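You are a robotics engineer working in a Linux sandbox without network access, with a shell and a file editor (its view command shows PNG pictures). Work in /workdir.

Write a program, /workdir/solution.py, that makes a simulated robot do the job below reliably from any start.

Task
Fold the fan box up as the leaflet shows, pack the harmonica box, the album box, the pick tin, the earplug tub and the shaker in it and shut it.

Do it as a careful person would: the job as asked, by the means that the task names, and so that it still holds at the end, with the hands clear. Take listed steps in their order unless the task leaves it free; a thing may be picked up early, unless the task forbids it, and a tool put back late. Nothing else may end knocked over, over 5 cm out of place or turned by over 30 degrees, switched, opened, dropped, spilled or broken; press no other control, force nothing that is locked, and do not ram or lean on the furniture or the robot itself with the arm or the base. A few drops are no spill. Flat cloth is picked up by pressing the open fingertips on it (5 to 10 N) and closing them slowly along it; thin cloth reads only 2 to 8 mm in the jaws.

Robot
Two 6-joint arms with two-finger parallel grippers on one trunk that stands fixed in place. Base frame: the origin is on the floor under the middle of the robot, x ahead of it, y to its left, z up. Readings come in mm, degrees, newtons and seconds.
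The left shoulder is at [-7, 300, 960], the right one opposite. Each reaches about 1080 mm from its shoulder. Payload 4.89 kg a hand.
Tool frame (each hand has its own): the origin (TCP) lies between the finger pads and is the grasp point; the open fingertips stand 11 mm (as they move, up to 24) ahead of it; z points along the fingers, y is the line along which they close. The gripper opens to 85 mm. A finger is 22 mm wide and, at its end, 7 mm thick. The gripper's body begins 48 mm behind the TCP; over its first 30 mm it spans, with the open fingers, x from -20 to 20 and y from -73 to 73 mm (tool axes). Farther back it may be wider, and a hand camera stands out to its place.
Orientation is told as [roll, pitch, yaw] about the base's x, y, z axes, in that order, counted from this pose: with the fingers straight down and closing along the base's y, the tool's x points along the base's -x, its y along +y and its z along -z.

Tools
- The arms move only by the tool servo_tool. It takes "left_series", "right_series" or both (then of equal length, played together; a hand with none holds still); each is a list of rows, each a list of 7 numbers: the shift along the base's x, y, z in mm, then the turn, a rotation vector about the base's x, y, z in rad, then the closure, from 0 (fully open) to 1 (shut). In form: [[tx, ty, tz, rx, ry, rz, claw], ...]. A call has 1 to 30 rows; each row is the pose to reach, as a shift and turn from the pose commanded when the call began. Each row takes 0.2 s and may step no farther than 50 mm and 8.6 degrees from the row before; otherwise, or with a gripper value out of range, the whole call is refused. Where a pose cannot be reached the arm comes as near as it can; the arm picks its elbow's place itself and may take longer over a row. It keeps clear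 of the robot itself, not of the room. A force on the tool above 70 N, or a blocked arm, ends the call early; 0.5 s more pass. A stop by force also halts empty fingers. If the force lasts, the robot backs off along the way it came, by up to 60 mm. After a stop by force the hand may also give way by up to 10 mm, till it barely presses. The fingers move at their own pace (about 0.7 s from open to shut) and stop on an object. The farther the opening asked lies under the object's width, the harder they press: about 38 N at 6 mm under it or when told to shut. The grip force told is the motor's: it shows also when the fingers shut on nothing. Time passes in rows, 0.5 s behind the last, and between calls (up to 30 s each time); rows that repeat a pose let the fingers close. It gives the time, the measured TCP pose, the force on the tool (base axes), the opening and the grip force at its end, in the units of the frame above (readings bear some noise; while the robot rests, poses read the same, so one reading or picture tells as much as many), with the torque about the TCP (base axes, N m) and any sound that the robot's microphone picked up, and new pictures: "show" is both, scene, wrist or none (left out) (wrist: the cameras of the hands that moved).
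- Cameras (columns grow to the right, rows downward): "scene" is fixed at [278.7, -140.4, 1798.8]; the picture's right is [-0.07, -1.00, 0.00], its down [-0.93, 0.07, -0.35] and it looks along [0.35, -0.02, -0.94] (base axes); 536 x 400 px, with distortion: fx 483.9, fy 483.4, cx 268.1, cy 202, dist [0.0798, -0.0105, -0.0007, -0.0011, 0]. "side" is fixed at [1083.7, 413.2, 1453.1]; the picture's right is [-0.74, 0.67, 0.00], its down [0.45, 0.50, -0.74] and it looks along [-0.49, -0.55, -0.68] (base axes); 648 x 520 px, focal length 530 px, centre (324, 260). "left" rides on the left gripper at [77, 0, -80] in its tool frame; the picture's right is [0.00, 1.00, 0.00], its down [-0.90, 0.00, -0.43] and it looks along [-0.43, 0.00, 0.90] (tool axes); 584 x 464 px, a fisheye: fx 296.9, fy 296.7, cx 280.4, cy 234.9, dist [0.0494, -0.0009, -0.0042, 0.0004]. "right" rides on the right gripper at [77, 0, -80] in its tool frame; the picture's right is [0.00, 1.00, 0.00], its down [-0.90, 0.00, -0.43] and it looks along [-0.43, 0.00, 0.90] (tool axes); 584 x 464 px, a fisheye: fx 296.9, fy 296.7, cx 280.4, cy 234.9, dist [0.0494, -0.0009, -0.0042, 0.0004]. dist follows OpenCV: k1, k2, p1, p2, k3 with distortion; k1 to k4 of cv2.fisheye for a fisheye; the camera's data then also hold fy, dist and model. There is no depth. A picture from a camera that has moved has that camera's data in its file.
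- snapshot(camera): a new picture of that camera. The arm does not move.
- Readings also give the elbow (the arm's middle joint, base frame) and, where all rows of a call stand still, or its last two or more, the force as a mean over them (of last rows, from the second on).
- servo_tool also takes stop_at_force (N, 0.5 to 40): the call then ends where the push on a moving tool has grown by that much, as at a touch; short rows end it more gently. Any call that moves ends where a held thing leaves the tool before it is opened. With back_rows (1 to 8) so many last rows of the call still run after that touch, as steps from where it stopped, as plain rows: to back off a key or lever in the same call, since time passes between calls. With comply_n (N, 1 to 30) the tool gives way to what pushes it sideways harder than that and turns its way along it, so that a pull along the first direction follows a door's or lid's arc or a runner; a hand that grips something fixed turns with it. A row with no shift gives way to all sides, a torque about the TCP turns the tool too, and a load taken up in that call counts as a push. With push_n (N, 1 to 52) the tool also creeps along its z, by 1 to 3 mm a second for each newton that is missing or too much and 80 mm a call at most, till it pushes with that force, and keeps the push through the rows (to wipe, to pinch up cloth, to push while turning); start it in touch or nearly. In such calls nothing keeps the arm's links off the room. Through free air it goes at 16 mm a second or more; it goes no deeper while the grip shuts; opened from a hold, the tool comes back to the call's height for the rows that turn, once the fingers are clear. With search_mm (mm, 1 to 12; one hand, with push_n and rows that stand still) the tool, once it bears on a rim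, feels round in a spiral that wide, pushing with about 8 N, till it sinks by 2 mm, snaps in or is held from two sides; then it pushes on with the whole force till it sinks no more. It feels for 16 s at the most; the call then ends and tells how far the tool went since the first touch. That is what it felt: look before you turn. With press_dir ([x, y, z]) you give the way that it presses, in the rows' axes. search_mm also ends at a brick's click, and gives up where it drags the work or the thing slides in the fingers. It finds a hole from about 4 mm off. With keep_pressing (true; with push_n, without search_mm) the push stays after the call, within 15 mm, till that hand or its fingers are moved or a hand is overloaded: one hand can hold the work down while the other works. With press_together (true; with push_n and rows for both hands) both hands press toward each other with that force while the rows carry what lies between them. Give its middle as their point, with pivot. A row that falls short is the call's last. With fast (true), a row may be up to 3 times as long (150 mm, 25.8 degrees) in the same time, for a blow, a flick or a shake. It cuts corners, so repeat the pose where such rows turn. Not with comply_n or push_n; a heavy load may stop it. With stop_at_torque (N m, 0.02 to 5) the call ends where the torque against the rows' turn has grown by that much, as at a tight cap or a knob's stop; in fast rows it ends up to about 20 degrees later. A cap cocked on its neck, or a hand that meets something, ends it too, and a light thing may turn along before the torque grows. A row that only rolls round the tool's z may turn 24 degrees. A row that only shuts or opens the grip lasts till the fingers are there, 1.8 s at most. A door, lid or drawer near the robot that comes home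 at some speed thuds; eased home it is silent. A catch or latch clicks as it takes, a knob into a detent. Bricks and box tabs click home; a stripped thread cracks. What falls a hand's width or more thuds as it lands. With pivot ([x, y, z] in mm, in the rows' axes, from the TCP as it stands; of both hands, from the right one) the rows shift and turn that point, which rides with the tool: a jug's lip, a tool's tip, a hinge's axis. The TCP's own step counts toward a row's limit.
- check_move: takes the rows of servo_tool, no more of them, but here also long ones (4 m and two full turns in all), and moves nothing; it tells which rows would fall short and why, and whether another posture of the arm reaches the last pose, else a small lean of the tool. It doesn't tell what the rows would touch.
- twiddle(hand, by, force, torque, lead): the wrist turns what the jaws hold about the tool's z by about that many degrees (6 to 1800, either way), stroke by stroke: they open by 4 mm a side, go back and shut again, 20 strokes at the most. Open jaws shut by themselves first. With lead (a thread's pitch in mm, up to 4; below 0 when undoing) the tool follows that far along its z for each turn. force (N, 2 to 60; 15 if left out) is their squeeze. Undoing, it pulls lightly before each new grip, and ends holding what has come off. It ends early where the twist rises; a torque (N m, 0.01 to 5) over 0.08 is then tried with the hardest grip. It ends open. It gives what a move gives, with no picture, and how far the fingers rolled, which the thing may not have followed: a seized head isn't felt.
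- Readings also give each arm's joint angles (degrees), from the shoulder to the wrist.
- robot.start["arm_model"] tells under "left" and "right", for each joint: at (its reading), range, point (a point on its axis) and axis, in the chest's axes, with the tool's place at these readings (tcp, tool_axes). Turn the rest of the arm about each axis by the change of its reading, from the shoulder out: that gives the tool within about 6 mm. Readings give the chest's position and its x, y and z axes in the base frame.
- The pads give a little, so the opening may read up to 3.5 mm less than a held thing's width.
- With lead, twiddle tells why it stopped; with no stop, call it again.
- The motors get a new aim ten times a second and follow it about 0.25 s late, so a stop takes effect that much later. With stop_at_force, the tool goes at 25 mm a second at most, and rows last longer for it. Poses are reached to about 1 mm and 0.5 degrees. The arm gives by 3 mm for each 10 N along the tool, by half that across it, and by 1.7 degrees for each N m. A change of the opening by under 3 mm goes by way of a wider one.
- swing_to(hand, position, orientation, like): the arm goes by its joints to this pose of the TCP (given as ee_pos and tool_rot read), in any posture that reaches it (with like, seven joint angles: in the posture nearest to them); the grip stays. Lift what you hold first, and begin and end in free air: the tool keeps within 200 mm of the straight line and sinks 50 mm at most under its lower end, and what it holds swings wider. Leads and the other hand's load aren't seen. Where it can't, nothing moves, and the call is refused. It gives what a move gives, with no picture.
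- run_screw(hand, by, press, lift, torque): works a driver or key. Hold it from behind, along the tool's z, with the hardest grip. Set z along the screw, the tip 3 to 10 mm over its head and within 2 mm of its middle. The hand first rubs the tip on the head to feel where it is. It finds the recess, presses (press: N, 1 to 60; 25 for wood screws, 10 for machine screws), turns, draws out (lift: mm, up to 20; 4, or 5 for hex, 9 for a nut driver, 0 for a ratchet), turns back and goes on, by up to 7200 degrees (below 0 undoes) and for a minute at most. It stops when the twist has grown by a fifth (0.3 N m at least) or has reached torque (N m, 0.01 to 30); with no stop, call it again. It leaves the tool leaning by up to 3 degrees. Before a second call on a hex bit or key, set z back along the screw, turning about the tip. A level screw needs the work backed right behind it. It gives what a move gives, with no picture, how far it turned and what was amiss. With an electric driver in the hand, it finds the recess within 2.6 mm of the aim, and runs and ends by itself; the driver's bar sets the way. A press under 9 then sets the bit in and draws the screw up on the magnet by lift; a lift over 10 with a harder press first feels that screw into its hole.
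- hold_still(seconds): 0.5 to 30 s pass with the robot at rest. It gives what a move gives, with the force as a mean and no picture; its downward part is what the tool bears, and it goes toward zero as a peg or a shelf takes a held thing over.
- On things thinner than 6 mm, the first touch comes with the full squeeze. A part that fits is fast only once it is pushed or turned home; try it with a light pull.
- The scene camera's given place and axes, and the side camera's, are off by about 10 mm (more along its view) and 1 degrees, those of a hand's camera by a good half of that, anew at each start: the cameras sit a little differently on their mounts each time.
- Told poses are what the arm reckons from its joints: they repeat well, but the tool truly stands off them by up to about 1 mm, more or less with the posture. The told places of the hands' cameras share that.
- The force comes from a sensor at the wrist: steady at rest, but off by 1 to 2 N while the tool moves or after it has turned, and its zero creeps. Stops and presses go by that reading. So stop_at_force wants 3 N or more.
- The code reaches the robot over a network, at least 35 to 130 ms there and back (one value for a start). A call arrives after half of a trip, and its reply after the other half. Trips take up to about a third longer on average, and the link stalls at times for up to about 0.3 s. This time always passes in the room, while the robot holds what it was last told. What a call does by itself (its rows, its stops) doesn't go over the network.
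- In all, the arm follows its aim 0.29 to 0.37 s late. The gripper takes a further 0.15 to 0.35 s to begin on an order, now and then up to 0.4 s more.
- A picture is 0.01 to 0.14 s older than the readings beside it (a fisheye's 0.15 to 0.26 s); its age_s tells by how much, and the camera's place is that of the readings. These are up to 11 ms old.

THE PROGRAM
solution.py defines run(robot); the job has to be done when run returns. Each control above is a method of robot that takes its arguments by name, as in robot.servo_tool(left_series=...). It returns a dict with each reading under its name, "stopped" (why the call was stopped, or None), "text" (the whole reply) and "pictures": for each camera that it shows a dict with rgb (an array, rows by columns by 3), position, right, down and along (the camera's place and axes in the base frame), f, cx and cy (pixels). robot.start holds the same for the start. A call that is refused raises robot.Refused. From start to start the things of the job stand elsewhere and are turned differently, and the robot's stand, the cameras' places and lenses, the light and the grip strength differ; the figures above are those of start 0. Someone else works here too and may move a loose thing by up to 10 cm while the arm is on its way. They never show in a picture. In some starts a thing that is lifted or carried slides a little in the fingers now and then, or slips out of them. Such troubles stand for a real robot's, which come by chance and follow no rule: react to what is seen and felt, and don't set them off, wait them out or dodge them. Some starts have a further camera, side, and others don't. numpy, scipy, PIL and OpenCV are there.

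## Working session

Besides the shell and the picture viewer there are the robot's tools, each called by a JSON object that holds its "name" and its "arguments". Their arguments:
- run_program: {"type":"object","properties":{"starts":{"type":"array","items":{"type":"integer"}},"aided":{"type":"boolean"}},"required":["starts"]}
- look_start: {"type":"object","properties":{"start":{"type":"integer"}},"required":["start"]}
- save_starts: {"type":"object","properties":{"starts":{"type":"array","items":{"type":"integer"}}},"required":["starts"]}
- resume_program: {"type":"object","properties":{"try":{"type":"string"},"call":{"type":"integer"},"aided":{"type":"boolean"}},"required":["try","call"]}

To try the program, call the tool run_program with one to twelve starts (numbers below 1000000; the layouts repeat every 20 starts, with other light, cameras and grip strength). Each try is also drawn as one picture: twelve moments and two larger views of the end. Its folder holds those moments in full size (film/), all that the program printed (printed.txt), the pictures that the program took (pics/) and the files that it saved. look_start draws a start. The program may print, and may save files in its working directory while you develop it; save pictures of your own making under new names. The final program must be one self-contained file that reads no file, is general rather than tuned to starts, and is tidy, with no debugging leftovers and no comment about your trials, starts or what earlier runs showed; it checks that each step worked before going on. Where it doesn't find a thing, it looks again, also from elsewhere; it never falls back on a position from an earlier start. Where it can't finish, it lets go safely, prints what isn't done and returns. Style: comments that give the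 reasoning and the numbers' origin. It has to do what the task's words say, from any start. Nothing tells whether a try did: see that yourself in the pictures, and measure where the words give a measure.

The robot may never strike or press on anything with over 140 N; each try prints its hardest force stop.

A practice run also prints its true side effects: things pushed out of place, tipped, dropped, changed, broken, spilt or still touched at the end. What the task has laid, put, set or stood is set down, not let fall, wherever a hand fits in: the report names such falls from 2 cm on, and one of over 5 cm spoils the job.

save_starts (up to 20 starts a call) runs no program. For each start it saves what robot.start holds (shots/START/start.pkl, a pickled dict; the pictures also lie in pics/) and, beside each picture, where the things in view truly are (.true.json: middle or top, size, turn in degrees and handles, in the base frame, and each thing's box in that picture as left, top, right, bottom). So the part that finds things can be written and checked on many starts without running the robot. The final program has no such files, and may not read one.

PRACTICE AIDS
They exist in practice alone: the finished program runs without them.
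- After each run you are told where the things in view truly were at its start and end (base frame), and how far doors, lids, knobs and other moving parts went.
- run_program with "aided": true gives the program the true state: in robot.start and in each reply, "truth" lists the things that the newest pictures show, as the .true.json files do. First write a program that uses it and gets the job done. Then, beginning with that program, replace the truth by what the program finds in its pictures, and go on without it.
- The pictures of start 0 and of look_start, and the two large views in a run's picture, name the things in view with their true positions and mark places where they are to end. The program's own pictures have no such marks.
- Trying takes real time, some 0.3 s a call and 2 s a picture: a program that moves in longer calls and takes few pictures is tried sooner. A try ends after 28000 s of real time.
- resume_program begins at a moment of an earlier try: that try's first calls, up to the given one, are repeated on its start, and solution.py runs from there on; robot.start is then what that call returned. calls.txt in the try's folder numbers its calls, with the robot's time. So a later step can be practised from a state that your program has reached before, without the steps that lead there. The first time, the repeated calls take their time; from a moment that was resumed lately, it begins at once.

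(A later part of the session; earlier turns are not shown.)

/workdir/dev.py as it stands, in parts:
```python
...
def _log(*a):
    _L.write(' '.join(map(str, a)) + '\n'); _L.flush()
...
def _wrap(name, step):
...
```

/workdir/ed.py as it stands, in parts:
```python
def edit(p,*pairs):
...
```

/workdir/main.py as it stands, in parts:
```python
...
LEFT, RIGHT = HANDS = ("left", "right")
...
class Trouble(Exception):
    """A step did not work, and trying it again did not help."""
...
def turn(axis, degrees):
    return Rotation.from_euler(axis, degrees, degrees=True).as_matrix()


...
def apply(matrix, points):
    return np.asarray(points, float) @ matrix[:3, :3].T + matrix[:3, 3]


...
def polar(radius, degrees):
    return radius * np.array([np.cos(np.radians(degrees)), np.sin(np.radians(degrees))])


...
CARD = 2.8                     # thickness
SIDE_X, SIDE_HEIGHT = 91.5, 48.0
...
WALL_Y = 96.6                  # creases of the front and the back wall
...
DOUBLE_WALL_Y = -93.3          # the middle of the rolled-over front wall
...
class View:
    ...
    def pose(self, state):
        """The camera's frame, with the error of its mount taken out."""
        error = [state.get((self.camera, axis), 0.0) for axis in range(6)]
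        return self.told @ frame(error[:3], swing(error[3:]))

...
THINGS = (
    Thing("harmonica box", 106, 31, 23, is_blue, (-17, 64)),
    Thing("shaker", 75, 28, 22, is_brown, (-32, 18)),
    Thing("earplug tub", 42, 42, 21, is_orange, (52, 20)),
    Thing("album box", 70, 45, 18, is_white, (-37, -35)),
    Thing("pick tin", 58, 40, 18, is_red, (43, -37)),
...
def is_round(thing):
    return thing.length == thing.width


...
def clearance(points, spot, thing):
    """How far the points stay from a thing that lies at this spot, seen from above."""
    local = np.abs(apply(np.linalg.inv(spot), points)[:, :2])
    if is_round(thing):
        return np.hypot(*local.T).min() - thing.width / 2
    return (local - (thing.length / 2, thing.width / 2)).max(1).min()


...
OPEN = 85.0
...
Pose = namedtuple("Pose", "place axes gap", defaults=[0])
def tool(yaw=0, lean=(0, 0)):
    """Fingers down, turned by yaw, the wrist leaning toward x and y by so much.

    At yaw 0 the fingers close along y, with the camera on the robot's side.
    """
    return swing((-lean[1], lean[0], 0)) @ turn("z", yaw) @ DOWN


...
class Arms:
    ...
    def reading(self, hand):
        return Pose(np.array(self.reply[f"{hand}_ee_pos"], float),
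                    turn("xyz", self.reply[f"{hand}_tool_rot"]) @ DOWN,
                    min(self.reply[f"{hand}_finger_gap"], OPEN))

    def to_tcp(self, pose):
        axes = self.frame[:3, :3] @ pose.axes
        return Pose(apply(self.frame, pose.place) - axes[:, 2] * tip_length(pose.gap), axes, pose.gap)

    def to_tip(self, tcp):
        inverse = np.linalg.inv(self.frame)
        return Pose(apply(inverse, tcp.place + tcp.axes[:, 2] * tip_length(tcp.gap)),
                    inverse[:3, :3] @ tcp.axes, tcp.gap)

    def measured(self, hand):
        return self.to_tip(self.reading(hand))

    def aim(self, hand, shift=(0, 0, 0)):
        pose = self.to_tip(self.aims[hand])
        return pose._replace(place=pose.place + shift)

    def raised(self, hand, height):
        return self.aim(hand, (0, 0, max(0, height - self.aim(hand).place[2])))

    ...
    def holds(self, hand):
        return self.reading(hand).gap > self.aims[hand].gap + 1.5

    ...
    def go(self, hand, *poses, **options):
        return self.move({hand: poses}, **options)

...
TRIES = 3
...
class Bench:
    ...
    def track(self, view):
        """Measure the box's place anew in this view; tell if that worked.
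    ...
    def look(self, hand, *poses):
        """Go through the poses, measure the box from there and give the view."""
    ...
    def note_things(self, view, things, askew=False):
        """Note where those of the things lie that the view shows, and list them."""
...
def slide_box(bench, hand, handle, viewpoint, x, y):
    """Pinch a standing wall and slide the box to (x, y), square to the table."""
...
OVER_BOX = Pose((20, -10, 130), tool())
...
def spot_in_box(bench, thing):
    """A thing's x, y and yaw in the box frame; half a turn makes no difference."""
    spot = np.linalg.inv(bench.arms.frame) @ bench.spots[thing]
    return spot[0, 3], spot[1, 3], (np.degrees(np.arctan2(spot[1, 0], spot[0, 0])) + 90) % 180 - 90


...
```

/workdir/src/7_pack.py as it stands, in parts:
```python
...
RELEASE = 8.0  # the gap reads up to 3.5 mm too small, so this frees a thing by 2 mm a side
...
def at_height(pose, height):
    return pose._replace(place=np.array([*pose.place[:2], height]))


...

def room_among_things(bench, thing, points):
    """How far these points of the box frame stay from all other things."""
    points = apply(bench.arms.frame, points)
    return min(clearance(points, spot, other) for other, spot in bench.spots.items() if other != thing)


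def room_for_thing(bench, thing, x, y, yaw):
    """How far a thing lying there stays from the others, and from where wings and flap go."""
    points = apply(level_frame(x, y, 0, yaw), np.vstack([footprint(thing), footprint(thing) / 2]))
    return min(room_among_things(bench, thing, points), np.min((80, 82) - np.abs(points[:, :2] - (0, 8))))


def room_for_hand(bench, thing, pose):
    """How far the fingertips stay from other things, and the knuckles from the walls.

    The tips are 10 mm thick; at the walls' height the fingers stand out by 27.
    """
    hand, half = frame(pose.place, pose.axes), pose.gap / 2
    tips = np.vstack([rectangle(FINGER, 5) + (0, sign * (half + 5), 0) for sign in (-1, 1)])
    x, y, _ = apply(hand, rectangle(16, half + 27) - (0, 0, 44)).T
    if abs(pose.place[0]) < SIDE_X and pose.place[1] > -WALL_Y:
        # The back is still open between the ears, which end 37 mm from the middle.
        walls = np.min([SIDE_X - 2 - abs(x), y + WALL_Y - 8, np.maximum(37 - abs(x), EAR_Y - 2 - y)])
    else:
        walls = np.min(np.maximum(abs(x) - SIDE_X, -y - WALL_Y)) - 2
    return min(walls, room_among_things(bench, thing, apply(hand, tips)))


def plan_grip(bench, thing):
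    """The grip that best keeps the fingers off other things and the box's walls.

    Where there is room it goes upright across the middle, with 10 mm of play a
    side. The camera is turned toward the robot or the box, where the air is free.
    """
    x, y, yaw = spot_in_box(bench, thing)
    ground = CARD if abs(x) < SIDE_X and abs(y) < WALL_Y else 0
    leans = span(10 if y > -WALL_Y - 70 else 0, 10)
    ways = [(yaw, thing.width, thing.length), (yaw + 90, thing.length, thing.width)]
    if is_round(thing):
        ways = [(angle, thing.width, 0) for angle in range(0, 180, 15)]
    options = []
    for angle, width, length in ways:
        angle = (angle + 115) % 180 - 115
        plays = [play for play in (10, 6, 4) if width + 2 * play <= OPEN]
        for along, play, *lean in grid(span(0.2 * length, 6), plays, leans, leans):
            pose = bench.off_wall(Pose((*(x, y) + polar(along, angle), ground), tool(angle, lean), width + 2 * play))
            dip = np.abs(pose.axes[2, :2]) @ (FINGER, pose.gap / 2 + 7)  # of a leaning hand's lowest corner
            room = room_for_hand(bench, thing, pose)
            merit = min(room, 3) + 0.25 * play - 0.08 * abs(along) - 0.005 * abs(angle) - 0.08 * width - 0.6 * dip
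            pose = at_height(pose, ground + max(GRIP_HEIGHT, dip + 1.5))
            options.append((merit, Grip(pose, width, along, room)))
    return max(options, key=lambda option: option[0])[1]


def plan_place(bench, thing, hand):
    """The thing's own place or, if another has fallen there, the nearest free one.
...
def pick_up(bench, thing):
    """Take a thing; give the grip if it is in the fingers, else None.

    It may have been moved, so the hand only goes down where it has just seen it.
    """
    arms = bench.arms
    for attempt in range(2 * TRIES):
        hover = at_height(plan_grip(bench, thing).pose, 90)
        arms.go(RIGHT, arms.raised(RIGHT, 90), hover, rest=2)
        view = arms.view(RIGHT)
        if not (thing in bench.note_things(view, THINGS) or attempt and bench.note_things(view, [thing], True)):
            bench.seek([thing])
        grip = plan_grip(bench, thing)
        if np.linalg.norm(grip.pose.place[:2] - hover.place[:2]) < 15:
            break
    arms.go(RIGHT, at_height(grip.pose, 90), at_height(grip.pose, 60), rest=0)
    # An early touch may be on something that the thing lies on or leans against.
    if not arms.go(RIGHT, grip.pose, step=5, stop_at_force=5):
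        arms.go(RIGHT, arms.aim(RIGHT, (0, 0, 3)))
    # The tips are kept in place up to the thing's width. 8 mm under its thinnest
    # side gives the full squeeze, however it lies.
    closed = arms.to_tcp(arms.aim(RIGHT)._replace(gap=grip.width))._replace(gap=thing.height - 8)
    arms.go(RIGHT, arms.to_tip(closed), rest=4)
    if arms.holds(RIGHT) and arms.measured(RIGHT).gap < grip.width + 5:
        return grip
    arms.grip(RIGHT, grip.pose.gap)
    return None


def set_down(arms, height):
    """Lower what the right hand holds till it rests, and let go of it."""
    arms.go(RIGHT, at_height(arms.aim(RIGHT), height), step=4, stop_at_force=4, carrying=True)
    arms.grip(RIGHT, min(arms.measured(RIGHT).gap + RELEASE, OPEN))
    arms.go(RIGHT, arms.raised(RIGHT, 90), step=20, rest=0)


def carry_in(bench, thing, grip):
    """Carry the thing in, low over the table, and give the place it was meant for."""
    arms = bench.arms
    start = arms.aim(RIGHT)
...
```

```bash
cd /workdir && cat dev.py exp/inject.py mkres pk.py sm; ls runs | tail -20
```

```text
# ======== development wrapper (never part of the final program)
import pickle as _pk, time as _time, traceback as _tb
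np.set_printoptions(precision=1, suppress=True, linewidth=200)
_L = open('log.txt', 'w')
def _log(*a):
    _L.write(' '.join(map(str, a)) + '\n'); _L.flush()
_SH = {'left side':'LS','right side':'RS','left front ear':'LFE','right front ear':'RFE','left back ear':'LBE','right back ear':'RBE','front wall':'FW','wall top':'WT','inner wall':'IW','back wall':'BW','lid':'LID','left lid wing':'LW','right lid wing':'RW','lid flap':'FL'}
class _Spy:
    def __init__(s, robot):
        s.r = robot; s.Refused = robot.Refused; s.start = robot.start; s.n = 0; s.rec = []; s.T = {}; s.keep('start', robot.start)
    def keep(s, name, o):
        s.cur = {t['name']: t for t in o.get('truth') or []}; s.T.update(s.cur); s.o = o
        s.rec.append(dict(n=s.n, call=name, cams=list(o.get('pictures') or {}), **{k: v for k, v in o.items() if k not in ('pictures', 'arm_model')}))
        ex = [l for l in o['text'].split('\n') if not l.startswith(('time_s', 'left_', 'right_', 'chest', 'left joints', 'right joints'))]
        if ex and name not in ('start', 'snapshot'): _log('   !', s.n, ex)
    def __getattr__(s, name):
        def call(**k):
            o = getattr(s.r, name)(**k); s.n += 1; s.keep(name, o); return o
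        return call
def _ang():
    b = _S.cur.get('fan box')
    return ' '.join(f"{v}={_S.cur['fan box '+n]['now']:.0f}" for n, v in _SH.items() if 'fan box '+n in _S.cur and abs(_S.cur['fan box '+n]['now']) > 0.5) + (f" box{[int(x) for x in b['centre']]} {b['yaw']:.0f}" if b else '')
def _true_pose(T):
    M = {'left side':(-91.5,0),'right side':(91.5,0),'front wall':(0,-96.6),'back wall':(0,96.6)}
    if abs(T.get('fan box back wall', {'now':9})['now']) < 1:
        M['lid'] = (0,144.6)
        if abs(T.get('fan box lid', {'now':9})['now']) < 1: M.update({'lid flap':(0,327.6),'left lid wing':(-86.7,236.2),'right lid wing':(86.7,236.2)})
    A = []; B = []
    if 'fan box' in T: A = [(0,0)]; B = [T['fan box']['centre'][:2]]
    for n, m in M.items():
        if 'fan box '+n in T: A.append(m); B.append(T['fan box '+n]['pivot'][:2])
    if len(A) < 2: return np.full(4, np.nan)
    A = np.array(A)@[1,1j]; B = np.array(B)@[1,1j]
    a = np.angle(np.sum((B-B.mean())*np.conj(A-A.mean()))); o = B.mean()-A.mean()*np.exp(1j*a)
    return np.array([o.real, o.imag, 740, np.degrees(a)])
def _tname(n):
    if isinstance(n, str): return 'fan box ' + {'flap': 'lid flap'}.get(n, n)
    return 'fan box ' + ('left ' if n[1] < 0 else 'right ') + ('side' if n[0] == 'side' else 'lid wing' if n[0] == 'wing' else 'front ear' if n[2] < 0 else 'back ear')
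def _who():
    import sys
    f = sys._getframe(2)
    while f.f_code.co_name in ('go', 'grip', 'look'): f = f.f_back
    return f'{f.f_code.co_name}:{f.f_lineno}'
_VIEWS = []; _MARKS = {}; _OVERRIDE = False; _RESUME = None
_move = Arms.move
def _m(s, ways, *a, **k):
    try: return _move(s, ways, *a, **k)
    finally:
        t = []
        for h in HANDS:
            m = s.measured(h); e = np.linalg.norm(m.place - s.aim(h).place); F = s.force(h)
            if h in ways or np.linalg.norm(F) > 8: t.append(f"{h[0].upper()}{m.place} g{m.gap:.0f} F{F}" + (f' SHORT{e:.0f}' if e > 4 + np.linalg.norm(F) / 1.8 else ''))
        _log(f"{_S.n} t={s.reply['time_s']:.0f} {_who()}", *t, '|', _ang())
Arms.move = _m
_view = Arms.view
def _v(s, hand):
    v = _view(s, hand); v.n = _S.n; return v
Arms.view = _v
_fit = fit_outline; _FITS = []
def fit_outline(*a, **k):
    f = _fit(*a, **k); _FITS.append(f); return f
_track = Bench.track
def _t(s, view):
    _VIEWS.append(('track', view.n, dict(s.state)))
    ok = _track(s, view)
    _log('   TRACK', view.n, _who(), ok, *[f'{f.count}/{f.share:.2f}' for f in _FITS[-2:]], 'err', [s.state[k] for k in PLACE_KEYS] - _true_pose(_S.cur)); return ok
Bench.track = _t
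_angle = Bench.angle
def _a(s, view, name, *a):
    _VIEWS.append(('angle', view.n, dict(s.state), name, a))
    q = _angle(s, view, name, *a); t = _S.T.get(_tname(name), {}).get('now')
    bad = t is not None and abs(q - t) > 7
    _log('   ANGLE', view.n, name, q, 'true', t, 'WRONG' if bad else '')
    if bad and _OVERRIDE: q = s.state[name] = t
    return q
Bench.angle = _a
_note = Bench.note_things
def _n(s, view, things, askew=False):
    if not things: return []
    _VIEWS.append(('things', view.n, dict(s.state), s.edge, s.end))
    seen = _note(s, view, things, askew); out = []
    for th in things:
        t = _S.cur.get(th.name); F = s.spots.get(th)
        if th in seen: out.append(th.name[:3] + (f"{F[:2,3]-t['centre'][:2]}" if t else f"@{F[:2,3]}"))
        elif t: out.append(th.name[:3] + '-')
    _log('   THINGS', view.n, _who(), 'ASKEW' * askew, *out); return seen
Bench.note_things = _n
def _wrap(name, step):
    def f(b):
        if _RESUME and not _MARKS:
            b.edge, b.end, st, sp, b.arms.aims, b.arms.clicks = _pk.loads(_RESUME[1]); b.adopt(st); b.spots = {t: sp[t.name] for t in THINGS if t.name in sp}
        _MARKS[step.__name__] = (_S.n, _pk.dumps((b.edge, b.end, b.state, {t.name: v for t, v in b.spots.items()}, {h: tuple(p) for h, p in b.arms.aims.items()}, b.arms.clicks)))
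        b.arms.aims = {h: Pose(*p) for h, p in b.arms.aims.items()}
        _log('STEP', step.__name__, _S.n)
        try: step(b)
        except Exception as e: _log('TROUBLE', repr(e)); raise
    f.name = step.__name__
    return name, f
STEPS = [_wrap(*s) for s in STEPS]
_run = run
def run(robot):
    global _S, STEPS
    if _RESUME: STEPS = STEPS[[f.name for _, f in STEPS].index(_RESUME[0]):]
    _S = _Spy(robot); t = _time.time()
    try: _run(_S)
    except Exception: _log(_tb.format_exc()); print(_tb.format_exc())
    finally:
        _pk.dump(_S.rec, open('rec.pkl', 'wb')); _pk.dump((_VIEWS, _MARKS), open('views.pkl', 'wb')); _log('real', _time.ctime(t), round(_time.time() - t))

_carry = carry_in; _DONE = set()
def carry_in(bench, thing, grip):
    if thing.name in _DONE: return _carry(bench, thing, grip)
    _DONE.add(thing.name); arms = bench.arms; start = arms.aim(RIGHT); x = thing.place[0]; gate = -WALL_Y - 20 - thing.length / 2
    y = np.random.default_rng().uniform(-110, thing.place[1] - 15); _log('   INJECT', _S.n, thing.name, round(y))
    arms.go(RIGHT, at_height(start, 40), *(Pose((x, a, z), tool(), start.gap) for a, z in ((gate, 40), (gate, 68), (y, 68))), step=25, rest=0)
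    arms.go(RIGHT, Pose((x, y + 1, 68), tool(), grip.width + 15), Pose((x, y + 20, 68), tool(), grip.width + 15), step=5)
    return thing.place
#!/usr/bin/env python3
# mkres RUN_startN STEP [exp.py]: solution.py = main + dev + resume mark (+ experiment)
import sys,pickle,os
n,b=pickle.load(open(f'/workdir/runs/{sys.argv[1]}/views.pkl','rb'))[1][sys.argv[2]]
open('/tmp/res.py','w').write(f'\n_RESUME = ({sys.argv[2]!r}, {b!r})\n'); print('step starts at call',n)
os.system('cd /workdir; ./build dev.py /tmp/res.py '+' '.join(sys.argv[3:]))
from off import *
import re
for d in sorted(sum((glob.glob('runs/'+a+'*') for a in sys.argv[1:]),[])):
    R={r['n']:r for r in rec(d)}; print('==',d); on=False; out=''; last={}
    for l in open(d+'/log.txt'):
        if l.startswith('STEP'): on='pack' in l
        if not on: continue
        m=re.match(r'(\d+) t=\d+ (\w+):\d+ .*?R\[([^]]*)\] g(\d+)',l)
        if 'INJECT' in l: out+=' INJECT '+l.split()[2][:3]+l.split()[-1]
        elif 'left the tool' in l: out+=' SLIP'
        elif 'as was asked' in l: touch=True; out+=' T'
        elif m and m[2] not in ('pack',):
            p=[round(float(x)) for x in m[3].split()]
            if m[2]=='seek': out+=' s'
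            elif p[2]<55 or out.endswith('T'): out+=f" {m[2][0]}"+(f"{p[0]},{p[1]}," if max(abs(p[0]-last.get('x',999)),abs(p[1]-last.get('y',999)))>2 else '')+f"{p[2]}g{m[4]}"; last['x'],last['y']=p[:2]
        elif 'THINGS' in l and ' pack:' in l:
            n=int(l.split()[1]); T={t['name']:t for t in R[n].get('truth') or []}
            if 'ASKEW' not in l:
                print(out); out=f'{n}'
                for t in THINGS:
                    if t.name in T and 'fan box' in T:
                        c=np.r_[np.array(T[t.name]['centre'])-T['fan box']['centre'],T[t.name]['yaw']].astype(int)
                        if t.name in last and abs(c-last[t.name]).max()>4: out+=f' {t.name[:3].upper()}{c.tolist()}'.replace(', ',',')
                        last[t.name]=c
            bad=[x for x in re.findall(r'(\w{3})(-|\[[^]]*\])',l) if x[1]=='-' or 'ASKEW' in l or np.abs(np.array(x[1][1:-1].split(),float)).max()>5]
            out+=(' A:' if 'ASKEW' in l else ' ')+''.join(a+re.sub(r' +',' ',b) for a,b in bad)
    print(out)
#!/bin/bash
# sm RUN : short summary of the logs
cd /workdir; for d in runs/$1_*; do echo "== $d"; grep -E "TROUBLE|False|SHORT|Traceback|Error" $d/log.txt | cut -d'|' -f1 | cut -c1-170
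grep '  !' $d/log.txt | grep -v "changed by as much" | sed 's/; the commanded pose.*//; s/stopped in //' | tr -s ' ' | tr '\n' ';'; echo
grep ANGLE $d/log.txt | sed "s/ *ANGLE [0-9]* //; s/[(),']//g; s/\.0 true /\//" | tr '\n' ';'; echo; done
028_start17
028_start2
029_start11
029_start12
029_start7
029_start9
030_start0
030_start10
030_start14
030_start15
030_start4
030_start5
030_start6
030_start8
031_start8
032_start10
033_start16
033_start18
033_start19
033_start8
```

```bash
cd /workdir && cat exp/tabs1.py; cat off.py; cat pv.py; cat ed.py; nproc; (OMP_NUM_THREADS=1 python3 ev.py 027 028 029 030 > /tmp/ev.txt 2>&1 &) ; python3 pk.py 033_start8 033_start16 | cut -c1-220 | head -30; head -5 runs/033_start8/calls.txt; ls runs/033_start8
```

```text
import inspect
def roll_front_wall(bench):
    bench.arms.aims = {h: bench.arms.reading(h) for h in HANDS}
    a = bench.arms; go = a.go; skip = [2]
    def g(*x, **k):
        if skip[0]: skip[0] -= 1; return True
        return go(*x, **k)
    go(LEFT, a.raised(LEFT, 56)); a.go = g
    g.__code__ = g.__code__.replace(co_name='go')
    seat_tabs(bench)
STEPS = [_wrap('x', roll_front_wall)]
from main import *
import pickle,glob,json,time,sys,os
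np.set_printoptions(precision=1,suppress=True,linewidth=200)
def loadv(f):
    c=json.load(open(f[:-4]+'.json')); c['rgb']=cv2.imread(f)[:,:,::-1].copy()
    v=View('left' if 'left' in f.split('/')[-1] else 'right',c); v.name=f.split('/')[-1][:-4]; return v
def files(d): return [f for f in sorted(glob.glob(d+'/pics/*.png')) if f.endswith(('left.png','right.png'))]
def rec(d): return pickle.load(open(d+'/rec.pkl','rb'))
def true_pose(T):
    M={'left side':(-91.5,0),'right side':(91.5,0),'front wall':(0,-96.6),'back wall':(0,96.6)}
    if abs(T.get('fan box back wall',{'now':9})['now'])<1:
        M['lid']=(0,144.6)
        if abs(T.get('fan box lid',{'now':9})['now'])<1: M.update({'lid flap':(0,327.6),'left lid wing':(-86.7,236.2),'right lid wing':(86.7,236.2)})
    A=[];B=[]
    if 'fan box' in T: A=[(0,0)];B=[T['fan box']['centre'][:2]]
    for n,m in M.items():
        if 'fan box '+n in T: A.append(m);B.append(T['fan box '+n]['pivot'][:2])
    if len(A)<2: return np.full(4,np.nan)
    A=np.array(A)@[1,1j];B=np.array(B)@[1,1j]
    a=np.angle(np.sum((B-B.mean())*np.conj(A-A.mean()))); o=B.mean()-A.mean()*np.exp(1j*a)
    return np.array([o.real,o.imag,740,np.degrees(a)])
def draw(v,state,reach=4):
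    im=cv2.resize(v.lens['rgb'][:,:,::-1],None,fx=1,fy=1); fr=panel_frames(state)
    o,f,_,_=silhouette(fr,v.eye(state))
    for p in v.project(state,in_world(fr,o,f)): cv2.circle(im,tuple(np.clip(np.round(p),-999,999).astype(int)),1,(0,0,255),-1)
    for p in match_edges(v,state,reach).pixels: cv2.circle(im,tuple(np.round(p).astype(int)),1,(255,255,0),-1)
    cv2.putText(im,v.name,(5,18),0,.6,(0,255,255),2)
    return im
def montage(ims,n=3,f='view/a.png'):
    ims=list(ims)
    while len(ims)%n: ims.append(ims[0]*0)
    cv2.imwrite(f,np.vstack([np.hstack(ims[i:i+n]) for i in range(0,len(ims),n)]))
def run_files(d):
    ns=[r['n'] for r in rec(d) if r['call']=='snapshot']; fs=[f for f in files(d) if '/000_' not in f]
    assert len(ns)==len(fs),(len(ns),len(fs)); return dict(zip(ns,fs))
def marks(d): return pickle.load(open(d+'/views.pkl','rb'))
def fk(m,q):
    M=np.eye(4); out=[]
    for p,a,at,x in zip(m['point'],m['axis'],m['at'],q):
        out.append((apply(M,p)+(0,0,960),M[:3,:3]@a))
        R=swing(np.array(a)*(x-at)); M=M@frame(p-R@p,R)
    return out
from off import *
ims=[]
for a in sys.argv[1:]:
    if '_' in a: d='runs/'+a; F=run_files(d); continue
    im=cv2.imread(F[int(a)])[:330,60:500].copy(); cv2.putText(im,d[5:]+' '+a,(5,18),0,.6,(0,255,255),2); ims.append(im)
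montage(ims)
def edit(p,*pairs):
    p='/workdir/src/'+p; s=open(p).read()
    for a,b in pairs:
        if isinstance(a,tuple):
            i=s.index(a[0]); j=s.index(a[1],i) if a[1] else len(s); s=s[:i]+b+s[j:]
        else:
            assert s.count(a)==1,(p,a,s.count(a)); s=s.replace(a,b)
    open(p,'w').write(s)
2
== runs/033_start16

210 har-sha-pic- p24,-379,5g51 p4g31 INJECT har-108
219 HAR[-16,-111,14,180] har-sha-pic- A:har- s T p-12,-113,46g39 p49g39 p48g15 p48g39
232 har-sha-pic- A:har- T p-12,-110,46g39 p49g39 p48g15 p48g39
241 har-sha-pic- A:har- T p46g39 p49g39 p48g15 p48g39
250 har-sha-pic- A:har- T p46g39 p50g39 p48g15 p48g39
259 har-sha-pic- A:har- T p-12,-113,46g40 p49g39 p47g15 p48g39
268 har-sha-pic- A:har- T p-12,-110,46g39 p49g39 p48g15 p48g39
277 har-sha-pic- A:har-
== runs/033_start8

210 sha-ear- p63,-273,4g52 p4g31 INJECT har-71
219 HAR[-29,-70,13,180] sha-ear- T p-26,-70,46g39 p49g39 p48g15 p48g39
228 sha-ear- T p46g39 p49g39 p48g15 p48g39
237 sha-ear- T p46g39 p49g39 p48g15 p48g39
246 sha-ear- T p46g39 p49g39 p48g15 p48g39
255 sha-ear- T p46g39 p49g39 p48g15 p48g39
264 sha-ear- T p46g39 p49g39 p49g15 p48g39
273 sha-ear-
1 0.1 s snapshot
2 0.3 s snapshot
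3 4.2 s servo_tool
4 4.4 s snapshot
5 4.6 s snapshot
calls.txt
film
film.png
log.txt
pics
printed.txt
rec.pkl
solution.py
views.pkl
```

```bash
cd /workdir && cat > exp/drag.py <<'E'
def pack(bench):
    a = bench.arms; a.aims = {h: a.reading(h) for h in HANDS}
    th = THINGS[0]
    for depth, gap in ((1, 0), (3, 0), (6, 0), (2, 50)):
        view = bench.look(RIGHT, a.raised(RIGHT, 90), OVER_BOX); bench.note_things(view, THINGS)
        x, y, yaw = spot_in_box(bench, th); _log('SPOT', x, y, yaw, depth, gap)
        top = CARD + th.height; ax = tool(yaw - 90)
        a.go(RIGHT, Pose((x, y + 5, 60), ax, gap), Pose((x, y + 5, top + 6), ax, gap), rest=3)
        a.go(RIGHT, Pose((x, y + 5, top - depth), ax, gap), step=3, rest=3)
        a.go(RIGHT, a.aim(RIGHT, (0, 25, 0)), step=5, rest=3)
    view = bench.look(RIGHT, a.raised(RIGHT, 90), OVER_BOX); bench.note_things(view, THINGS)
    _log('SPOT', *spot_in_box(bench, th))
STEPS = [_wrap('x', pack)]
E
./mkres 033_start8 pack exp/drag.py
```

```text
step starts at call 208
```

{"name": "resume_program", "arguments": {"try": "033_start8", "call": 218, "aided": true}}

```text
start 8: the program ran to its end; ended at 555 s after 22 calls; force stops 0; side effects: harmonica box was let fall 4 cm into its place; picture: runs/034_start8/film.png
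truly, at the start (base frame, mm): fan box middle [614.0, 41.0, 741.0], turned 14.0 degrees; harmonica box middle [640.0, -283.0, 751.0], turned 89.0 degrees; fan box inside top [614.0, 42.0, 743.0], turned 14.0 degrees; album box middle [715.0, -264.0, 749.0], turned -15.0 degrees; pick tin middle [541.0, -213.0, 749.0], turned -97.0 degrees; earplug tub middle [569.0, -369.0, 750.0], turned -158.0 degrees; shaker middle [664.0, -400.0, 751.0], turned 137.0 degrees; fan box back wall middle [584.0, 157.0, 741.0], turned to -0.0 degrees (shut 90.0, open 0.0); fan box right side middle [726.0, 70.0, 741.0], turned to 0.0 degrees (shut 90.0, open 0.0); fan box left side middle [502.0, 12.0, 741.0], turned to 0.0 degrees (shut 90.0, open 0.0); fan box front wall middle [645.0, -76.0, 741.0], turned to -0.0 degrees (shut 90.0, open 0.0); fan box right back ear middle [696.0, 186.0, 741.0], turned to 0.0 degrees (shut 90.0, open 0.0); fan box left back ear middle [472.0, 128.0, 741.0], turned to 0.0 degrees (shut 90.0, open 0.0); fan box wall top middle [651.0, -103.0, 741.0], turned to -0.0 degrees (shut 90.0, open 0.0); fan box right front ear middle [757.0, -49.0, 741.0], turned to -0.0 degrees (shut 90.0, open 0.0); fan box left front ear middle [533.0, -107.0, 741.0], turned to -0.0 degrees (shut 90.0, open 0.0)
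truly, at the end (base frame, mm): fan box middle [583.0, 1.0, 741.0], turned -1.0 degrees; harmonica box middle [555.0, -67.0, 754.0], turned 179.0 degrees; fan box inside top [583.0, 3.0, 743.0], turned -1.0 degrees; album box middle [715.0, -264.0, 749.0], turned -15.0 degrees; pick tin middle [541.0, -213.0, 749.0], turned -97.0 degrees; earplug tub middle [569.0, -369.0, 750.0], turned -158.0 degrees; shaker middle [664.0, -400.0, 751.0], turned 137.0 degrees; fan box wall top middle [582.0, -93.0, 790.0], turned to 86.8 degrees (shut 90.0, open 0.0); fan box right side middle [675.0, 0.0, 766.0], turned to 89.1 degrees (shut 90.0, open 0.0); fan box inner wall middle [582.0, -89.0, 766.0], turned to 92.3 degrees (shut 90.0, open 0.0); fan box front wall middle [582.0, -96.0, 766.0], turned to 89.4 degrees (shut 90.0, open 0.0); fan box right front ear middle [645.0, -93.0, 766.0], turned to 89.6 degrees (shut 90.0, open 0.0); fan box left side middle [492.0, 2.0, 766.0], turned to 89.2 degrees (shut 90.0, open 0.0); fan box lid flap middle [587.0, 292.0, 888.0], turned to 52.9 degrees (shut 90.0, open 0.0); fan box right back ear middle [650.0, 92.0, 766.0], turned to 92.9 degrees (shut 90.0, open 0.0); fan box left front ear middle [519.0, -92.0, 766.0], turned to 89.6 degrees (shut 90.0, open 0.0)
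truly, parts that move: fan box back wall turns from 90 (shut) to 0 (open) degrees: -0 at the start, -0.2 to 88.8 on the way, 36.4 at the end; fan box right side turns from 90 (shut) to 0 (open) degrees: 0 at the start, 0 to 153.6 on the way, 89.1 at the end; fan box left side turns from 90 (shut) to 0 (open) degrees: 0 at the start, 0 to 157.7 on the way, 89.2 at the end; fan box front wall turns from 90 (shut) to 0 (open) degrees: -0 at the start, -0.1 to 90.9 on the way, 89.4 at the end; fan box right back ear turns from 90 (shut) to 0 (open) degrees: 0 at the start, -54.9 to 165.8 on the way, 92.9 at the end; fan box left back ear turns from 90 (shut) to 0 (open) degrees: 0 at the start, -68.6 to 162.6 on the way, 91.3 at the end; fan box wall top turns from 90 (shut) to 0 (open) degrees: -0 at the start, -0.6 to 90.5 on the way, 86.8 at the end; fan box right front ear turns from 90 (shut) to 0 (open) degrees: -0 at the start, -54.9 to 163.6 on the way, 89.6 at the end
The fan box is folded, packed and shut.
```

```bash
cd /workdir && cut -d'|' -f1 runs/034_start8/log.txt | cut -c1-150; grep -o 'box\[.*' runs/034_start8/log.txt | uniq; cat /tmp/ev.txt | tail -30
```

```text
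STEP pack 0
1 t=497 pack:1543 R[ 20.3 -10.7 129.3] g0 F[ 2.2 -2.5 -0.6] 
   TRACK 2 pack:1543 True 151/0.96 151/0.96 err [ 1.1  0.6  1.4 -0. ]
   THINGS 2 pack:1543  har[2.1 0.9] sha- ear- alb[1.6 0.9] pic[0.6 2.4]
SPOT -27.248095002079822 -70.32849339879763 0.35708520821229683 1 0
3 t=503 pack:1546 R[-27.3 -66.1  31.8] g0 F[-0.1 -0.5  0.1] 
4 t=505 pack:1547 R[-27.5 -65.8  24.5] g0 F[ 0.1 -0.8  0.2] 
5 t=507 pack:1548 R[-26.8 -40.5  25.1] g0 F[-0.6 -0.   3.1] 
6 t=511 pack:1543 R[ 20.1 -10.  129.5] g0 F[ 2.  -2.6  0.1] 
   TRACK 7 pack:1543 True 154/0.96 154/0.96 err [ 1.   0.4  1.4 -0. ]
   THINGS 7 pack:1543  har[ 0.6 -0. ] sha- ear- alb[1.6 0.5] pic[0.6 2.5]
SPOT -27.586646253475692 -71.03487564874546 -0.12515966972998172 3 0
8 t=517 pack:1546 R[-27.4 -66.2  31.6] g0 F[-0.2 -0.2 -0.5] 
9 t=519 pack:1547 R[-27.7 -66.2  24.3] g0 F[-1.  -1.4  3.9] 
10 t=522 pack:1548 R[-27.7 -41.2  24.6] g0 F[-0.8 -1.4  8.4] 
11 t=526 pack:1543 R[ 20.4 -10.9 129.9] g0 F[ 1.5 -3.1  0.3] 
   TRACK 12 pack:1543 True 153/0.97 153/0.97 err [ 1.   0.3  1.4 -0.1]
   THINGS 12 pack:1543  har[ 1.1 -0. ] sha- ear- alb[1.6 0.5] pic[0.6 2. ]
SPOT -27.806146696208202 -70.21050457193918 -0.11293592424929955 6 0
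13 t=531 pack:1546 R[-27.6 -65.2  31.6] g0 F[ 0.  -0.6 -0.1] 
14 t=534 pack:1547 R[-27.5 -65.3  24.2] g0 F[-2.9 -2.4 11.4] 
15 t=536 pack:1548 R[-27.6 -41.6  24.2] g0 F[-0.9 -5.9 13.3] 
16 t=540 pack:1543 R[ 20.5 -10.7 129.6] g0 F[ 2.  -2.6 -0.1] 
   TRACK 17 pack:1543 True 152/0.99 152/0.97 err [ 0.9  0.3  1.4 -0.1]
   THINGS 17 pack:1543  har[ 1.6 -0.2] sha- ear- alb[1.1 0.8] pic[0.6 2.3]
SPOT -27.228712749797182 -68.69753922313515 -0.3219044872548409 2 50
18 t=546 pack:1546 R[-27.4 -63.9  31.7] g50 F[0.2 0.5 0.3] 
19 t=548 pack:1547 R[-27.3 -63.9  24.4] g50 F[-0.4 -1.4  2.7] 
20 t=551 pack:1548 R[-27.1 -39.1  26. ] g51 F[-0.8 -1.3  7.4] 
21 t=555 pack:1549 R[ 19.9 -10.6 129.6] g0 F[ 2.1 -2.6  0.2] 
   TRACK 22 pack:1549 True 154/0.97 154/0.97 err [ 1.   0.8  1.4 -0.1]
   THINGS 22 pack:1549  har[ 0.6 -0.1] sha- ear- alb[1.6 0.9] pic[0.6 2.9]
SPOT -27.78387094259415 -69.15762797413271 -0.27169125409849926
real Wed Dec 23 06:20:21 2026 73
box[579, -21, 741] 0
box[580, -16, 741] 0
box[583, -2, 741] -1
box[583, 1, 741] -1
320 views 123 s
har vis 175 miss 0 askew 0 err [1.5 2.2 2.6] yaw [0. 1.] >7: 0 | not vis: >25 n 2 a 1
    027/2:181n38 028/2:181n36
sha vis 149 miss 0 askew 0 err [1.3 2.7 3.4] yaw [1. 2.] >7: 0 | not vis: >25 n 0 a 0
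   
ear vis 148 miss 10 askew 0 err [1.5 2.3 2.5] yaw [0. 0.] >7: 0 | not vis: >25 n 0 a 0
    030/6:297-0 030/6:299-0 030/6:301-0 030/6:303-0 030/6:305-0 030/6:307-0 030/6:311-0 030/6:313-0 030/6:315-0 030/6:317-0
alb vis 114 miss 0 askew 0 err [1.2 2.3 3. ] yaw [0. 1.] >7: 0 | not vis: >25 n 0 a 0
   
pic vis 111 miss 0 askew 0 err [1.5 3.5 9.8] yaw [0. 2.] >7: 6 | not vis: >25 n 2 a 2
    030/6:301n10 030/6:305n13 030/6:307n10 030/6:311n10 030/6:315n13 030/6:317n10 030/6:309n31 030/6:319n32
```

```bash
cd /workdir && python3 pk.py 033_start19 033_start18 | cut -c1-260 | head -40; python3 pv.py 033_start19 285 287 289 298 300 435
```

```text
== runs/033_start18

210 alb- p27,-202,4g52 p4g31 INJECT har-64
219 HAR[-17,-60,13,180] alb- p74,-267,4g48 p5g28 INJECT sha-84
228 SHA[-31,-72,39,-180] sha[ 3. -6.4]alb- T p-15,-60,50g39 p52g39 p52g15 p51g39
237 sha[ 2. -6.5]alb- s s T p49g39 p52g39 p52g15 p51g39
250 har-sha[ 3.5 -5.2]alb- A:har[2. 1.3] s s s s s s p9g39 p9g34 T s-17,64,11g33 s9g41
275 HAR[-18,66,13,177] SHA[-31,64,39,180] har-sha[ 2. 10.4]alb- A:har- p7g48 p7g31 T s-32,18,7g31 s6g39
288 HAR[-33,20,13,179] SHA[-47,17,39,-179] har-sha[2. 5.8]alb- A:har- p7g48 p7g31 T s7g31 s6g39
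303 har-sha[0.5 5.3]alb- A:har- p8g48 p8g31 T s8g31 s6g39
318 har-sha[-0. 6.3]alb- A:har- p7g48 p7g31 T s7g31 s6g39
333 har-sha[2. 6.1]alb- A:har- p8g48 p8g31 T s8g31 s6g39
348 har-sha[0.5 5.9]alb- A:har- p7g48 p7g31 T s-32,18,7g31 s6g39
363 har-sha[2. 6.]alb- A:har- s s s s s s s s s s s s s s s s s p-32,15,8g52 p7g31 s-17,64,7g31 s5g39
412 HAR[-16,66,13,179] SHA[-30,63,39,-179] har-sha[ 3.5 10.5]alb- A:har- s s s s s s s s s s s s s s s s s s p8g51 p8g31 T s-15,20,8g31 s7g39
463 HAR[-15,22,13,179] SHA[-28,19,39,-179] har-sha[3. 5.6]alb- A:har- s s s s s s s s s s s s s s s p7g51 p7g31 T s-16,64,7g31 s6g39
508 HAR[-17,66,13,179] SHA[-31,62,39,-179] har-sha[ 3. 10.6]alb- A:har-
== runs/033_start19

210 sha-pic- p-17,-239,4g51 p4g31 INJECT har-25
219 HAR[-18,-21,13,178] sha-pic- p-17,-22,8g51 p7g31 T s-17,64,8g31 s6g39
232 HAR[-17,64,13,179] sha-pic- p-30,-374,5g48 p4g28 INJECT sha1
241 SHA[-32,2,13,-4] pic- p-33,2,7g48 p7g28 T s-32,18,6g28 s6g36
254 SHA[-30,19,13,-1] pic- p92,-296,4g62 p5g41 INJECT ear-21
263 EAR[53,-19,12,-99] pic- p54,-18,7g62 p8g41 T s52,21,8g41 s6g49
276 EAR[51,20,12,-99] pic- p109,-208,4g65 p4g44 INJECT alb-106
285  p-38,-144,4g82 p4g68 T s-32,-106,55g68 s48g76
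298 ALB[-14,-125,34,93] alb[ 7.9 -23.7]pic- T p-8,-144,9g83 p12g83 p9g56 T s-25,-35,12g55 s8g64
314 ALB[-27,-52,37,-87] alb-pic- A:alb[ 7.4 -6.6] T p-26,-66,16g83 p19g83 p18g50 T s-25,-41,18g49 s14g58
330 alb-pic- A:alb[ 6.4 -6. ] T p-28,-66,14g78 p17g78 p16g52 T s-27,-57,50g52 s50g61
346 ALB[-18,-46,37,-87] PIC[56,-410,8,130] alb-pic- A:alb- p9g53 p6g18 T s-50,-36,6g18 s6g26
359 ALB[-54,-36,37,-86] alb-pic- A:alb- s s s s s s s s s s s s s s s s s s s s s s p-66,-44,12g53 p10g18 T s-24,-35,8g18 s9g26
426 ALB[-16,-34,37,-87] alb-pic- A:alb[9.4 1.6] p59,-408,4g60 p4g40 INJECT pic-101
435 PIC[34,-181,19,166] alb-pic[ 4.9 -7.1] A:alb- s s s s s p38,-174,4g60 p3g18 T s55,-35,6g18 s6g26
458 PIC[55,-35,22,180] alb-pic- A:alb[17.9 1.9]pic[13.4 5.4] s s s s s p66,-34,8g48 p6g18 T s60,-35,6g18 s6g26
485 PIC[48,-35,22,179] alb-pic- A:alb[18.4 0.7]pic[13.9 5.7]Traceback (most recent call last):
  File "/workdir/pv.py", line 5, in <module>
    im=cv2.imread(F[int(a)])[:330,60:500].copy(); cv2.putText(im,d[5:]+' '+a,(5,18),0,.6,(0,255,255),2); ims.append(im)
                  ~^^^^^^^^
KeyError: 289
```

```bash
cd /workdir && cp src/7_pack.py exp/7_pack_033.py && python3 - <<'E'
from ed import edit
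edit('7_pack.py',
(('def room_among_things','def room_for_thing'),'''def in_box(x, y):
    return abs(x) < SIDE_X and abs(y) < WALL_Y


def room_among_things(bench, thing, points, level=0):
    """How far these points of the box frame stay from the other things that rise over the level."""
    points = apply(bench.arms.frame, points)
    return min((clearance(points, spot, other) for other, spot in bench.spots.items()
                if other != thing and other.height > level), default=np.inf)


def ground_under(bench, thing):
    """The height of what a thing lies on: the table, the box's floor or another thing."""
    middle = bench.spots[thing][None, :3, 3]
    under = [other.height for other, spot in bench.spots.items()
             if other != thing and clearance(middle, spot, other) < 0]
    return CARD * in_box(*spot_in_box(bench, thing)[:2]) + max(under, default=0)


'''),
("room_among_things(bench, thing, apply(hand, tips)))","room_among_things(bench, thing, apply(hand, tips), pose.place[2]))"),
("    ground = CARD if abs(x) < SIDE_X and abs(y) < WALL_Y else 0\n","    ground = ground_under(bench, thing)\n"),
('''            break
    arms.go(RIGHT, at_height(grip.pose, 90), at_height(grip.pose, 60), rest=0)
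''','''            break
    x, y, _ = grip.pose.place
    if grip.room < 0 and not in_box(x, y) and in_box(x, y + 50):
        # It has fallen close before the front wall: the box makes way.
        slide_box(bench, RIGHT, Pose((0, DOUBLE_WALL_Y, 38), tool()), OVER_BOX, bench.state["x"], bench.state["y"] + 40)
        return None
    arms.go(RIGHT, at_height(grip.pose, 90), at_height(grip.pose, 60), rest=0)
'''),
(('def carry_in',None),'''def carry_in(bench, thing, grip, higher):
    """Carry the thing in; give the place where it was set down, or None if it slipped.

    It is kept 13 mm over the other things and the wall, and so much `higher`.
    """
    arms = bench.arms
    start = arms.aim(RIGHT)
    yaw = 90 * (grip.width > thing.width)
    # The thing stays level if the hand keeps its lean about the closing line.
    axes = tool(yaw) @ turn("y", np.degrees(np.arcsin(start.axes[2, 0])))
    offset = np.append(polar(grip.along, yaw), 0)
    place = plan_place(bench, thing, Pose(offset, axes, grip.width + RELEASE))
    gate, low, high = -WALL_Y - 20 - thing.length / 2, 40 + higher, 68 + higher
    over = Pose(offset + (*place, high), axes, start.gap)
    way = [at_height(start, high)]
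    if start.place[1] < gate:
        way = [at_height(start, low), *(over._replace(place=(over.place[0], gate, z)) for z in (low, high))]
    if not (arms.go(RIGHT, *way, over, step=25, rest=2, carrying=True) and arms.holds(RIGHT)):
        return None
    bench.track(arms.view(RIGHT))
    if arms.go(RIGHT, over, rest=0, carrying=True) and set_down(arms, CARD + 2):
        return place
    return None


def is_packed(bench, thing, place, tries):
    """A thing that has fallen or lies off its place is picked up again.

    It stays anywhere in the box if it is less in the way than the fingers would
    be, or if they have tried enough; even on edge it fits under the lid.
    """
    x, y, yaw = spot_in_box(bench, thing)
    if place is not None and abs(x - place[0]) < 9 and abs(y - place[1]) < 6 and (is_round(thing) or abs(yaw) < 10):
        return True
    return in_box(x, y) and (
        tries > TRIES or plan_grip(bench, thing).room < min(0, room_for_thing(bench, thing, x, y, yaw) + 4))


def pack(bench):
    """Put the things in one by one, and look into the box after each."""
    arms, tries, places = bench.arms, dict.fromkeys(THINGS, 0), dict.fromkeys(THINGS)
    current = THINGS[0]
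    while True:
        view = bench.look(RIGHT, arms.raised(RIGHT, 90), OVER_BOX)
        seen = bench.note_things(view, THINGS)
        seen += bench.note_things(view, [thing for thing in THINGS if tries[thing] and thing not in seen], True)
        waiting = [thing for thing in THINGS
                   if thing not in seen or not is_packed(bench, thing, places[thing], tries[thing])]
        if not waiting:
            return
        # One that has fallen goes first, as it may lie on another.
        if current not in waiting:
            current = waiting[0]
        if tries[current] > 2 * TRIES:
            raise Trouble(f"the {current.name} does not get into the box")
        tries[current] += 1
        grip = pick_up(bench, current)
        if grip:
            # After a fall it may be caught by one edge, and hang down from it.
            places[current] = carry_in(bench, current, grip, current.width if tries[current] > 1 else 0)

'''),
(('def set_down','def carry_in'),'''def set_down(arms, height):
    """Lower what the right hand holds till it rests and let go; tell if it was held till then."""
    arms.go(RIGHT, at_height(arms.aim(RIGHT), height), step=4, stop_at_force=4, carrying=True)
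    held = arms.holds(RIGHT)
    arms.grip(RIGHT, min(arms.measured(RIGHT).gap + RELEASE, OPEN))
    arms.go(RIGHT, arms.raised(RIGHT, 90), step=20, rest=0)
    return held


'''))
E
cat > exp/inject.py <<'E'

_carry = carry_in; _DONE = set()
_RNG = np.random.default_rng(); _PICK = list(_RNG.choice(5, 2, replace=False))
def carry_in(bench, thing, grip, higher):
    if thing.name in _DONE or THINGS.index(thing) not in _PICK: return _carry(bench, thing, grip, higher)
    _DONE.add(thing.name); arms = bench.arms; start = arms.aim(RIGHT); x = thing.place[0]; gate = -WALL_Y - 20 - thing.length / 2
    way = [at_height(start, 40), *(Pose((x, a, z), tool(), start.gap) for a, z in ((gate, 40), (gate, 68), (thing.place[1], 68)))]
    rows = [arms.to_tip(p) for p in arms.rows({RIGHT: [arms.to_tcp(p) for p in way]}, 5)[RIGHT]]
    hard = [i for i, p in enumerate(rows) if i > 7 and (room_among_things(bench, thing, p.place[None]) < 8 or -125 < p.place[1] < -55)]
    i = _RNG.choice(hard); p = rows[i]; _log('   INJECT', _S.n, thing.name, round(p.place[1]))
    arms.go(RIGHT, *rows[:i:4], p, step=25, rest=0)
    p = p._replace(gap=min(85, grip.width + 15))
    arms.go(RIGHT, p, p._replace(place=p.place + (0, 15, 0)), step=5)
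    return None
E
cat > exp/packonly.py <<'E'
STEPS = [s for s in STEPS if s[1].name == 'pack']
E
./mkres 033_start8 pack exp/inject.py
```

```text
step starts at call 208
```

```bash
cd /workdir && python3 - <<'E'
from ed import edit
edit('7_pack.py',
('def carry_in(bench, thing, grip, higher):','def carry_in(bench, thing, grip):'),
('''    It is kept 13 mm over the other things and the wall, and so much `higher`.
''','''    It is kept 13 mm over the other things and the wall. One that isn't held
    across its width may have been caught by an edge, and hang down from it.
'''),
('''    gate, low, high = -WALL_Y - 20 - thing.length / 2, 40 + higher, 68 + higher
''','''    hang = start.place[2] if abs(arms.measured(RIGHT).gap - thing.width) < 5 else thing.width
    gate, low, high = -WALL_Y - 20 - thing.length / 2, 36 + hang, 64 + hang
'''),
('''            # After a fall it may be caught by one edge, and hang down from it.
            places[current] = carry_in(bench, current, grip, current.width if tries[current] > 1 else 0)
''','''            places[current] = carry_in(bench, current, grip)
'''))
E
sed -i 's/, grip, higher)/, grip)/g' exp/inject.py
./mkres 033_start8 pack exp/inject.py
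```

```text
step starts at call 208
```

{"name": "resume_program", "arguments": {"try": "033_start8", "call": 208, "aided": true}}

```text
start 8: the program ran to its end; ended at 742 s after 121 calls; force stops 0; side effects: none; picture: runs/035_start8/film.png
truly, at the start (base frame, mm): fan box middle [614.0, 41.0, 741.0], turned 14.0 degrees; harmonica box middle [640.0, -283.0, 751.0], turned 89.0 degrees; fan box inside top [614.0, 42.0, 743.0], turned 14.0 degrees; album box middle [715.0, -264.0, 749.0], turned -15.0 degrees; pick tin middle [541.0, -213.0, 749.0], turned -97.0 degrees; earplug tub middle [569.0, -369.0, 750.0], turned -158.0 degrees; shaker middle [664.0, -400.0, 751.0], turned 137.0 degrees; fan box back wall middle [584.0, 157.0, 741.0], turned to -0.0 degrees (shut 90.0, open 0.0); fan box right side middle [726.0, 70.0, 741.0], turned to 0.0 degrees (shut 90.0, open 0.0); fan box left side middle [502.0, 12.0, 741.0], turned to 0.0 degrees (shut 90.0, open 0.0); fan box front wall middle [645.0, -76.0, 741.0], turned to -0.0 degrees (shut 90.0, open 0.0); fan box right back ear middle [696.0, 186.0, 741.0], turned to 0.0 degrees (shut 90.0, open 0.0); fan box left back ear middle [472.0, 128.0, 741.0], turned to 0.0 degrees (shut 90.0, open 0.0); fan box wall top middle [651.0, -103.0, 741.0], turned to -0.0 degrees (shut 90.0, open 0.0); fan box right front ear middle [757.0, -49.0, 741.0], turned to -0.0 degrees (shut 90.0, open 0.0); fan box left front ear middle [533.0, -107.0, 741.0], turned to -0.0 degrees (shut 90.0, open 0.0)
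truly, at the end (base frame, mm): fan box middle [580.0, 19.0, 741.0], turned 0.0 degrees; harmonica box middle [564.0, 85.0, 754.0], turned 179.0 degrees; fan box inside top [580.0, 21.0, 743.0], turned 0.0 degrees; album box middle [546.0, -18.0, 752.0], turned 0.0 degrees; pick tin middle [627.0, -17.0, 752.0], turned 0.0 degrees; earplug tub middle [626.0, 36.0, 763.0], turned -176.0 degrees; shaker middle [552.0, 38.0, 754.0], turned 180.0 degrees; fan box wall top middle [580.0, -75.0, 790.0], turned to 82.2 degrees (shut 90.0, open 0.0); fan box front wall middle [580.0, -78.0, 766.0], turned to 89.5 degrees (shut 90.0, open 0.0); fan box inner wall middle [580.0, -71.0, 767.0], turned to 96.9 degrees (shut 90.0, open 0.0); fan box lid flap middle [580.0, -67.0, 765.0], turned to 87.5 degrees (shut 90.0, open 0.0); fan box left front ear middle [518.0, -75.0, 766.0], turned to 89.6 degrees (shut 90.0, open 0.0); fan box right front ear middle [643.0, -74.0, 766.0], turned to 89.6 degrees (shut 90.0, open 0.0); fan box lid middle [580.0, 25.0, 787.0], turned to 92.5 degrees (shut 90.0, open 0.0); fan box left back ear middle [515.0, 112.0, 766.0], turned to 89.5 degrees (shut 90.0, open 0.0); fan box back wall middle [580.0, 116.0, 766.0], turned to 89.0 degrees (shut 90.0, open 0.0)
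truly, parts that move: fan box back wall turns from 90 (shut) to 0 (open) degrees: -0 at the start, -0.2 to 90.6 on the way, 89 at the end; fan box right side turns from 90 (shut) to 0 (open) degrees: 0 at the start, 0 to 153.6 on the way, 89.1 at the end; fan box left side turns from 90 (shut) to 0 (open) degrees: 0 at the start, 0 to 157.7 on the way, 89.2 at the end; fan box front wall turns from 90 (shut) to 0 (open) degrees: -0 at the start, -0.1 to 90.9 on the way, 89.5 at the end; fan box right back ear turns from 90 (shut) to 0 (open) degrees: 0 at the start, -54.9 to 165.8 on the way, 89.8 at the end; fan box left back ear turns from 90 (shut) to 0 (open) degrees: 0 at the start, -68.6 to 162.6 on the way, 89.5 at the end; fan box wall top turns from 90 (shut) to 0 (open) degrees: -0 at the start, -0.6 to 90.5 on the way, 82.2 at the end; fan box right front ear turns from 90 (shut) to 0 (open) degrees: -0 at the start, -54.9 to 163.6 on the way, 89.6 at the end
The fan box is folded, packed and shut.
```

```bash
cd /workdir && python3 pk.py 035 | cut -c1-260 | head -40; ./sm 035
```

```text
== runs/035_start8

2 sha-ear- p63,-273,4g52 p4g31 INJECT har-115
11 HAR[-31,-118,10,179] har-sha-ear- A:har[ 1.1 -0.8] s0,-93,38g40 s37g10 s38g10 s38g10 s38g40
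25 HAR[-31,-158,10,179] SHA[85,-420,10,137] EAR[-10,-389,9,-158] ALB[136,-284,8,-15] PIC[-38,-233,8,-97] sha-ear- p-33,-158,5g51 p4g31 T s-17,65,7g31 s7g39
38 HAR[-16,65,13,-180] sha-ear- p81,-419,4g48 p5g28 T s-32,18,8g28 s7g36
51 HAR[-16,66,13,179] SHA[-29,19,13,180] ear- p-11,-390,5g62 p5g41 INJECT ear-103
60 EAR[55,-182,19,-175] ear[ 6.1 -6.3] p59,-182,4g62 p2g21 T s51,20,6g21 s5g29
73 EAR[46,17,22,-176] ear- A:ear[6.1 2.4] p135,-285,4g65 p4g44 s-36,-35,7g44 s5g52
86 ALB[-35,-37,11,0] ear- A:ear[6.1 3. ] p-38,-232,5g60 p4g40 T s43,-37,7g40 s5g48
99 PIC[46,-36,11,0] ear- A:ear[6.1 2.1]
== runs/035_start8

lid 88/92.5 ;
```

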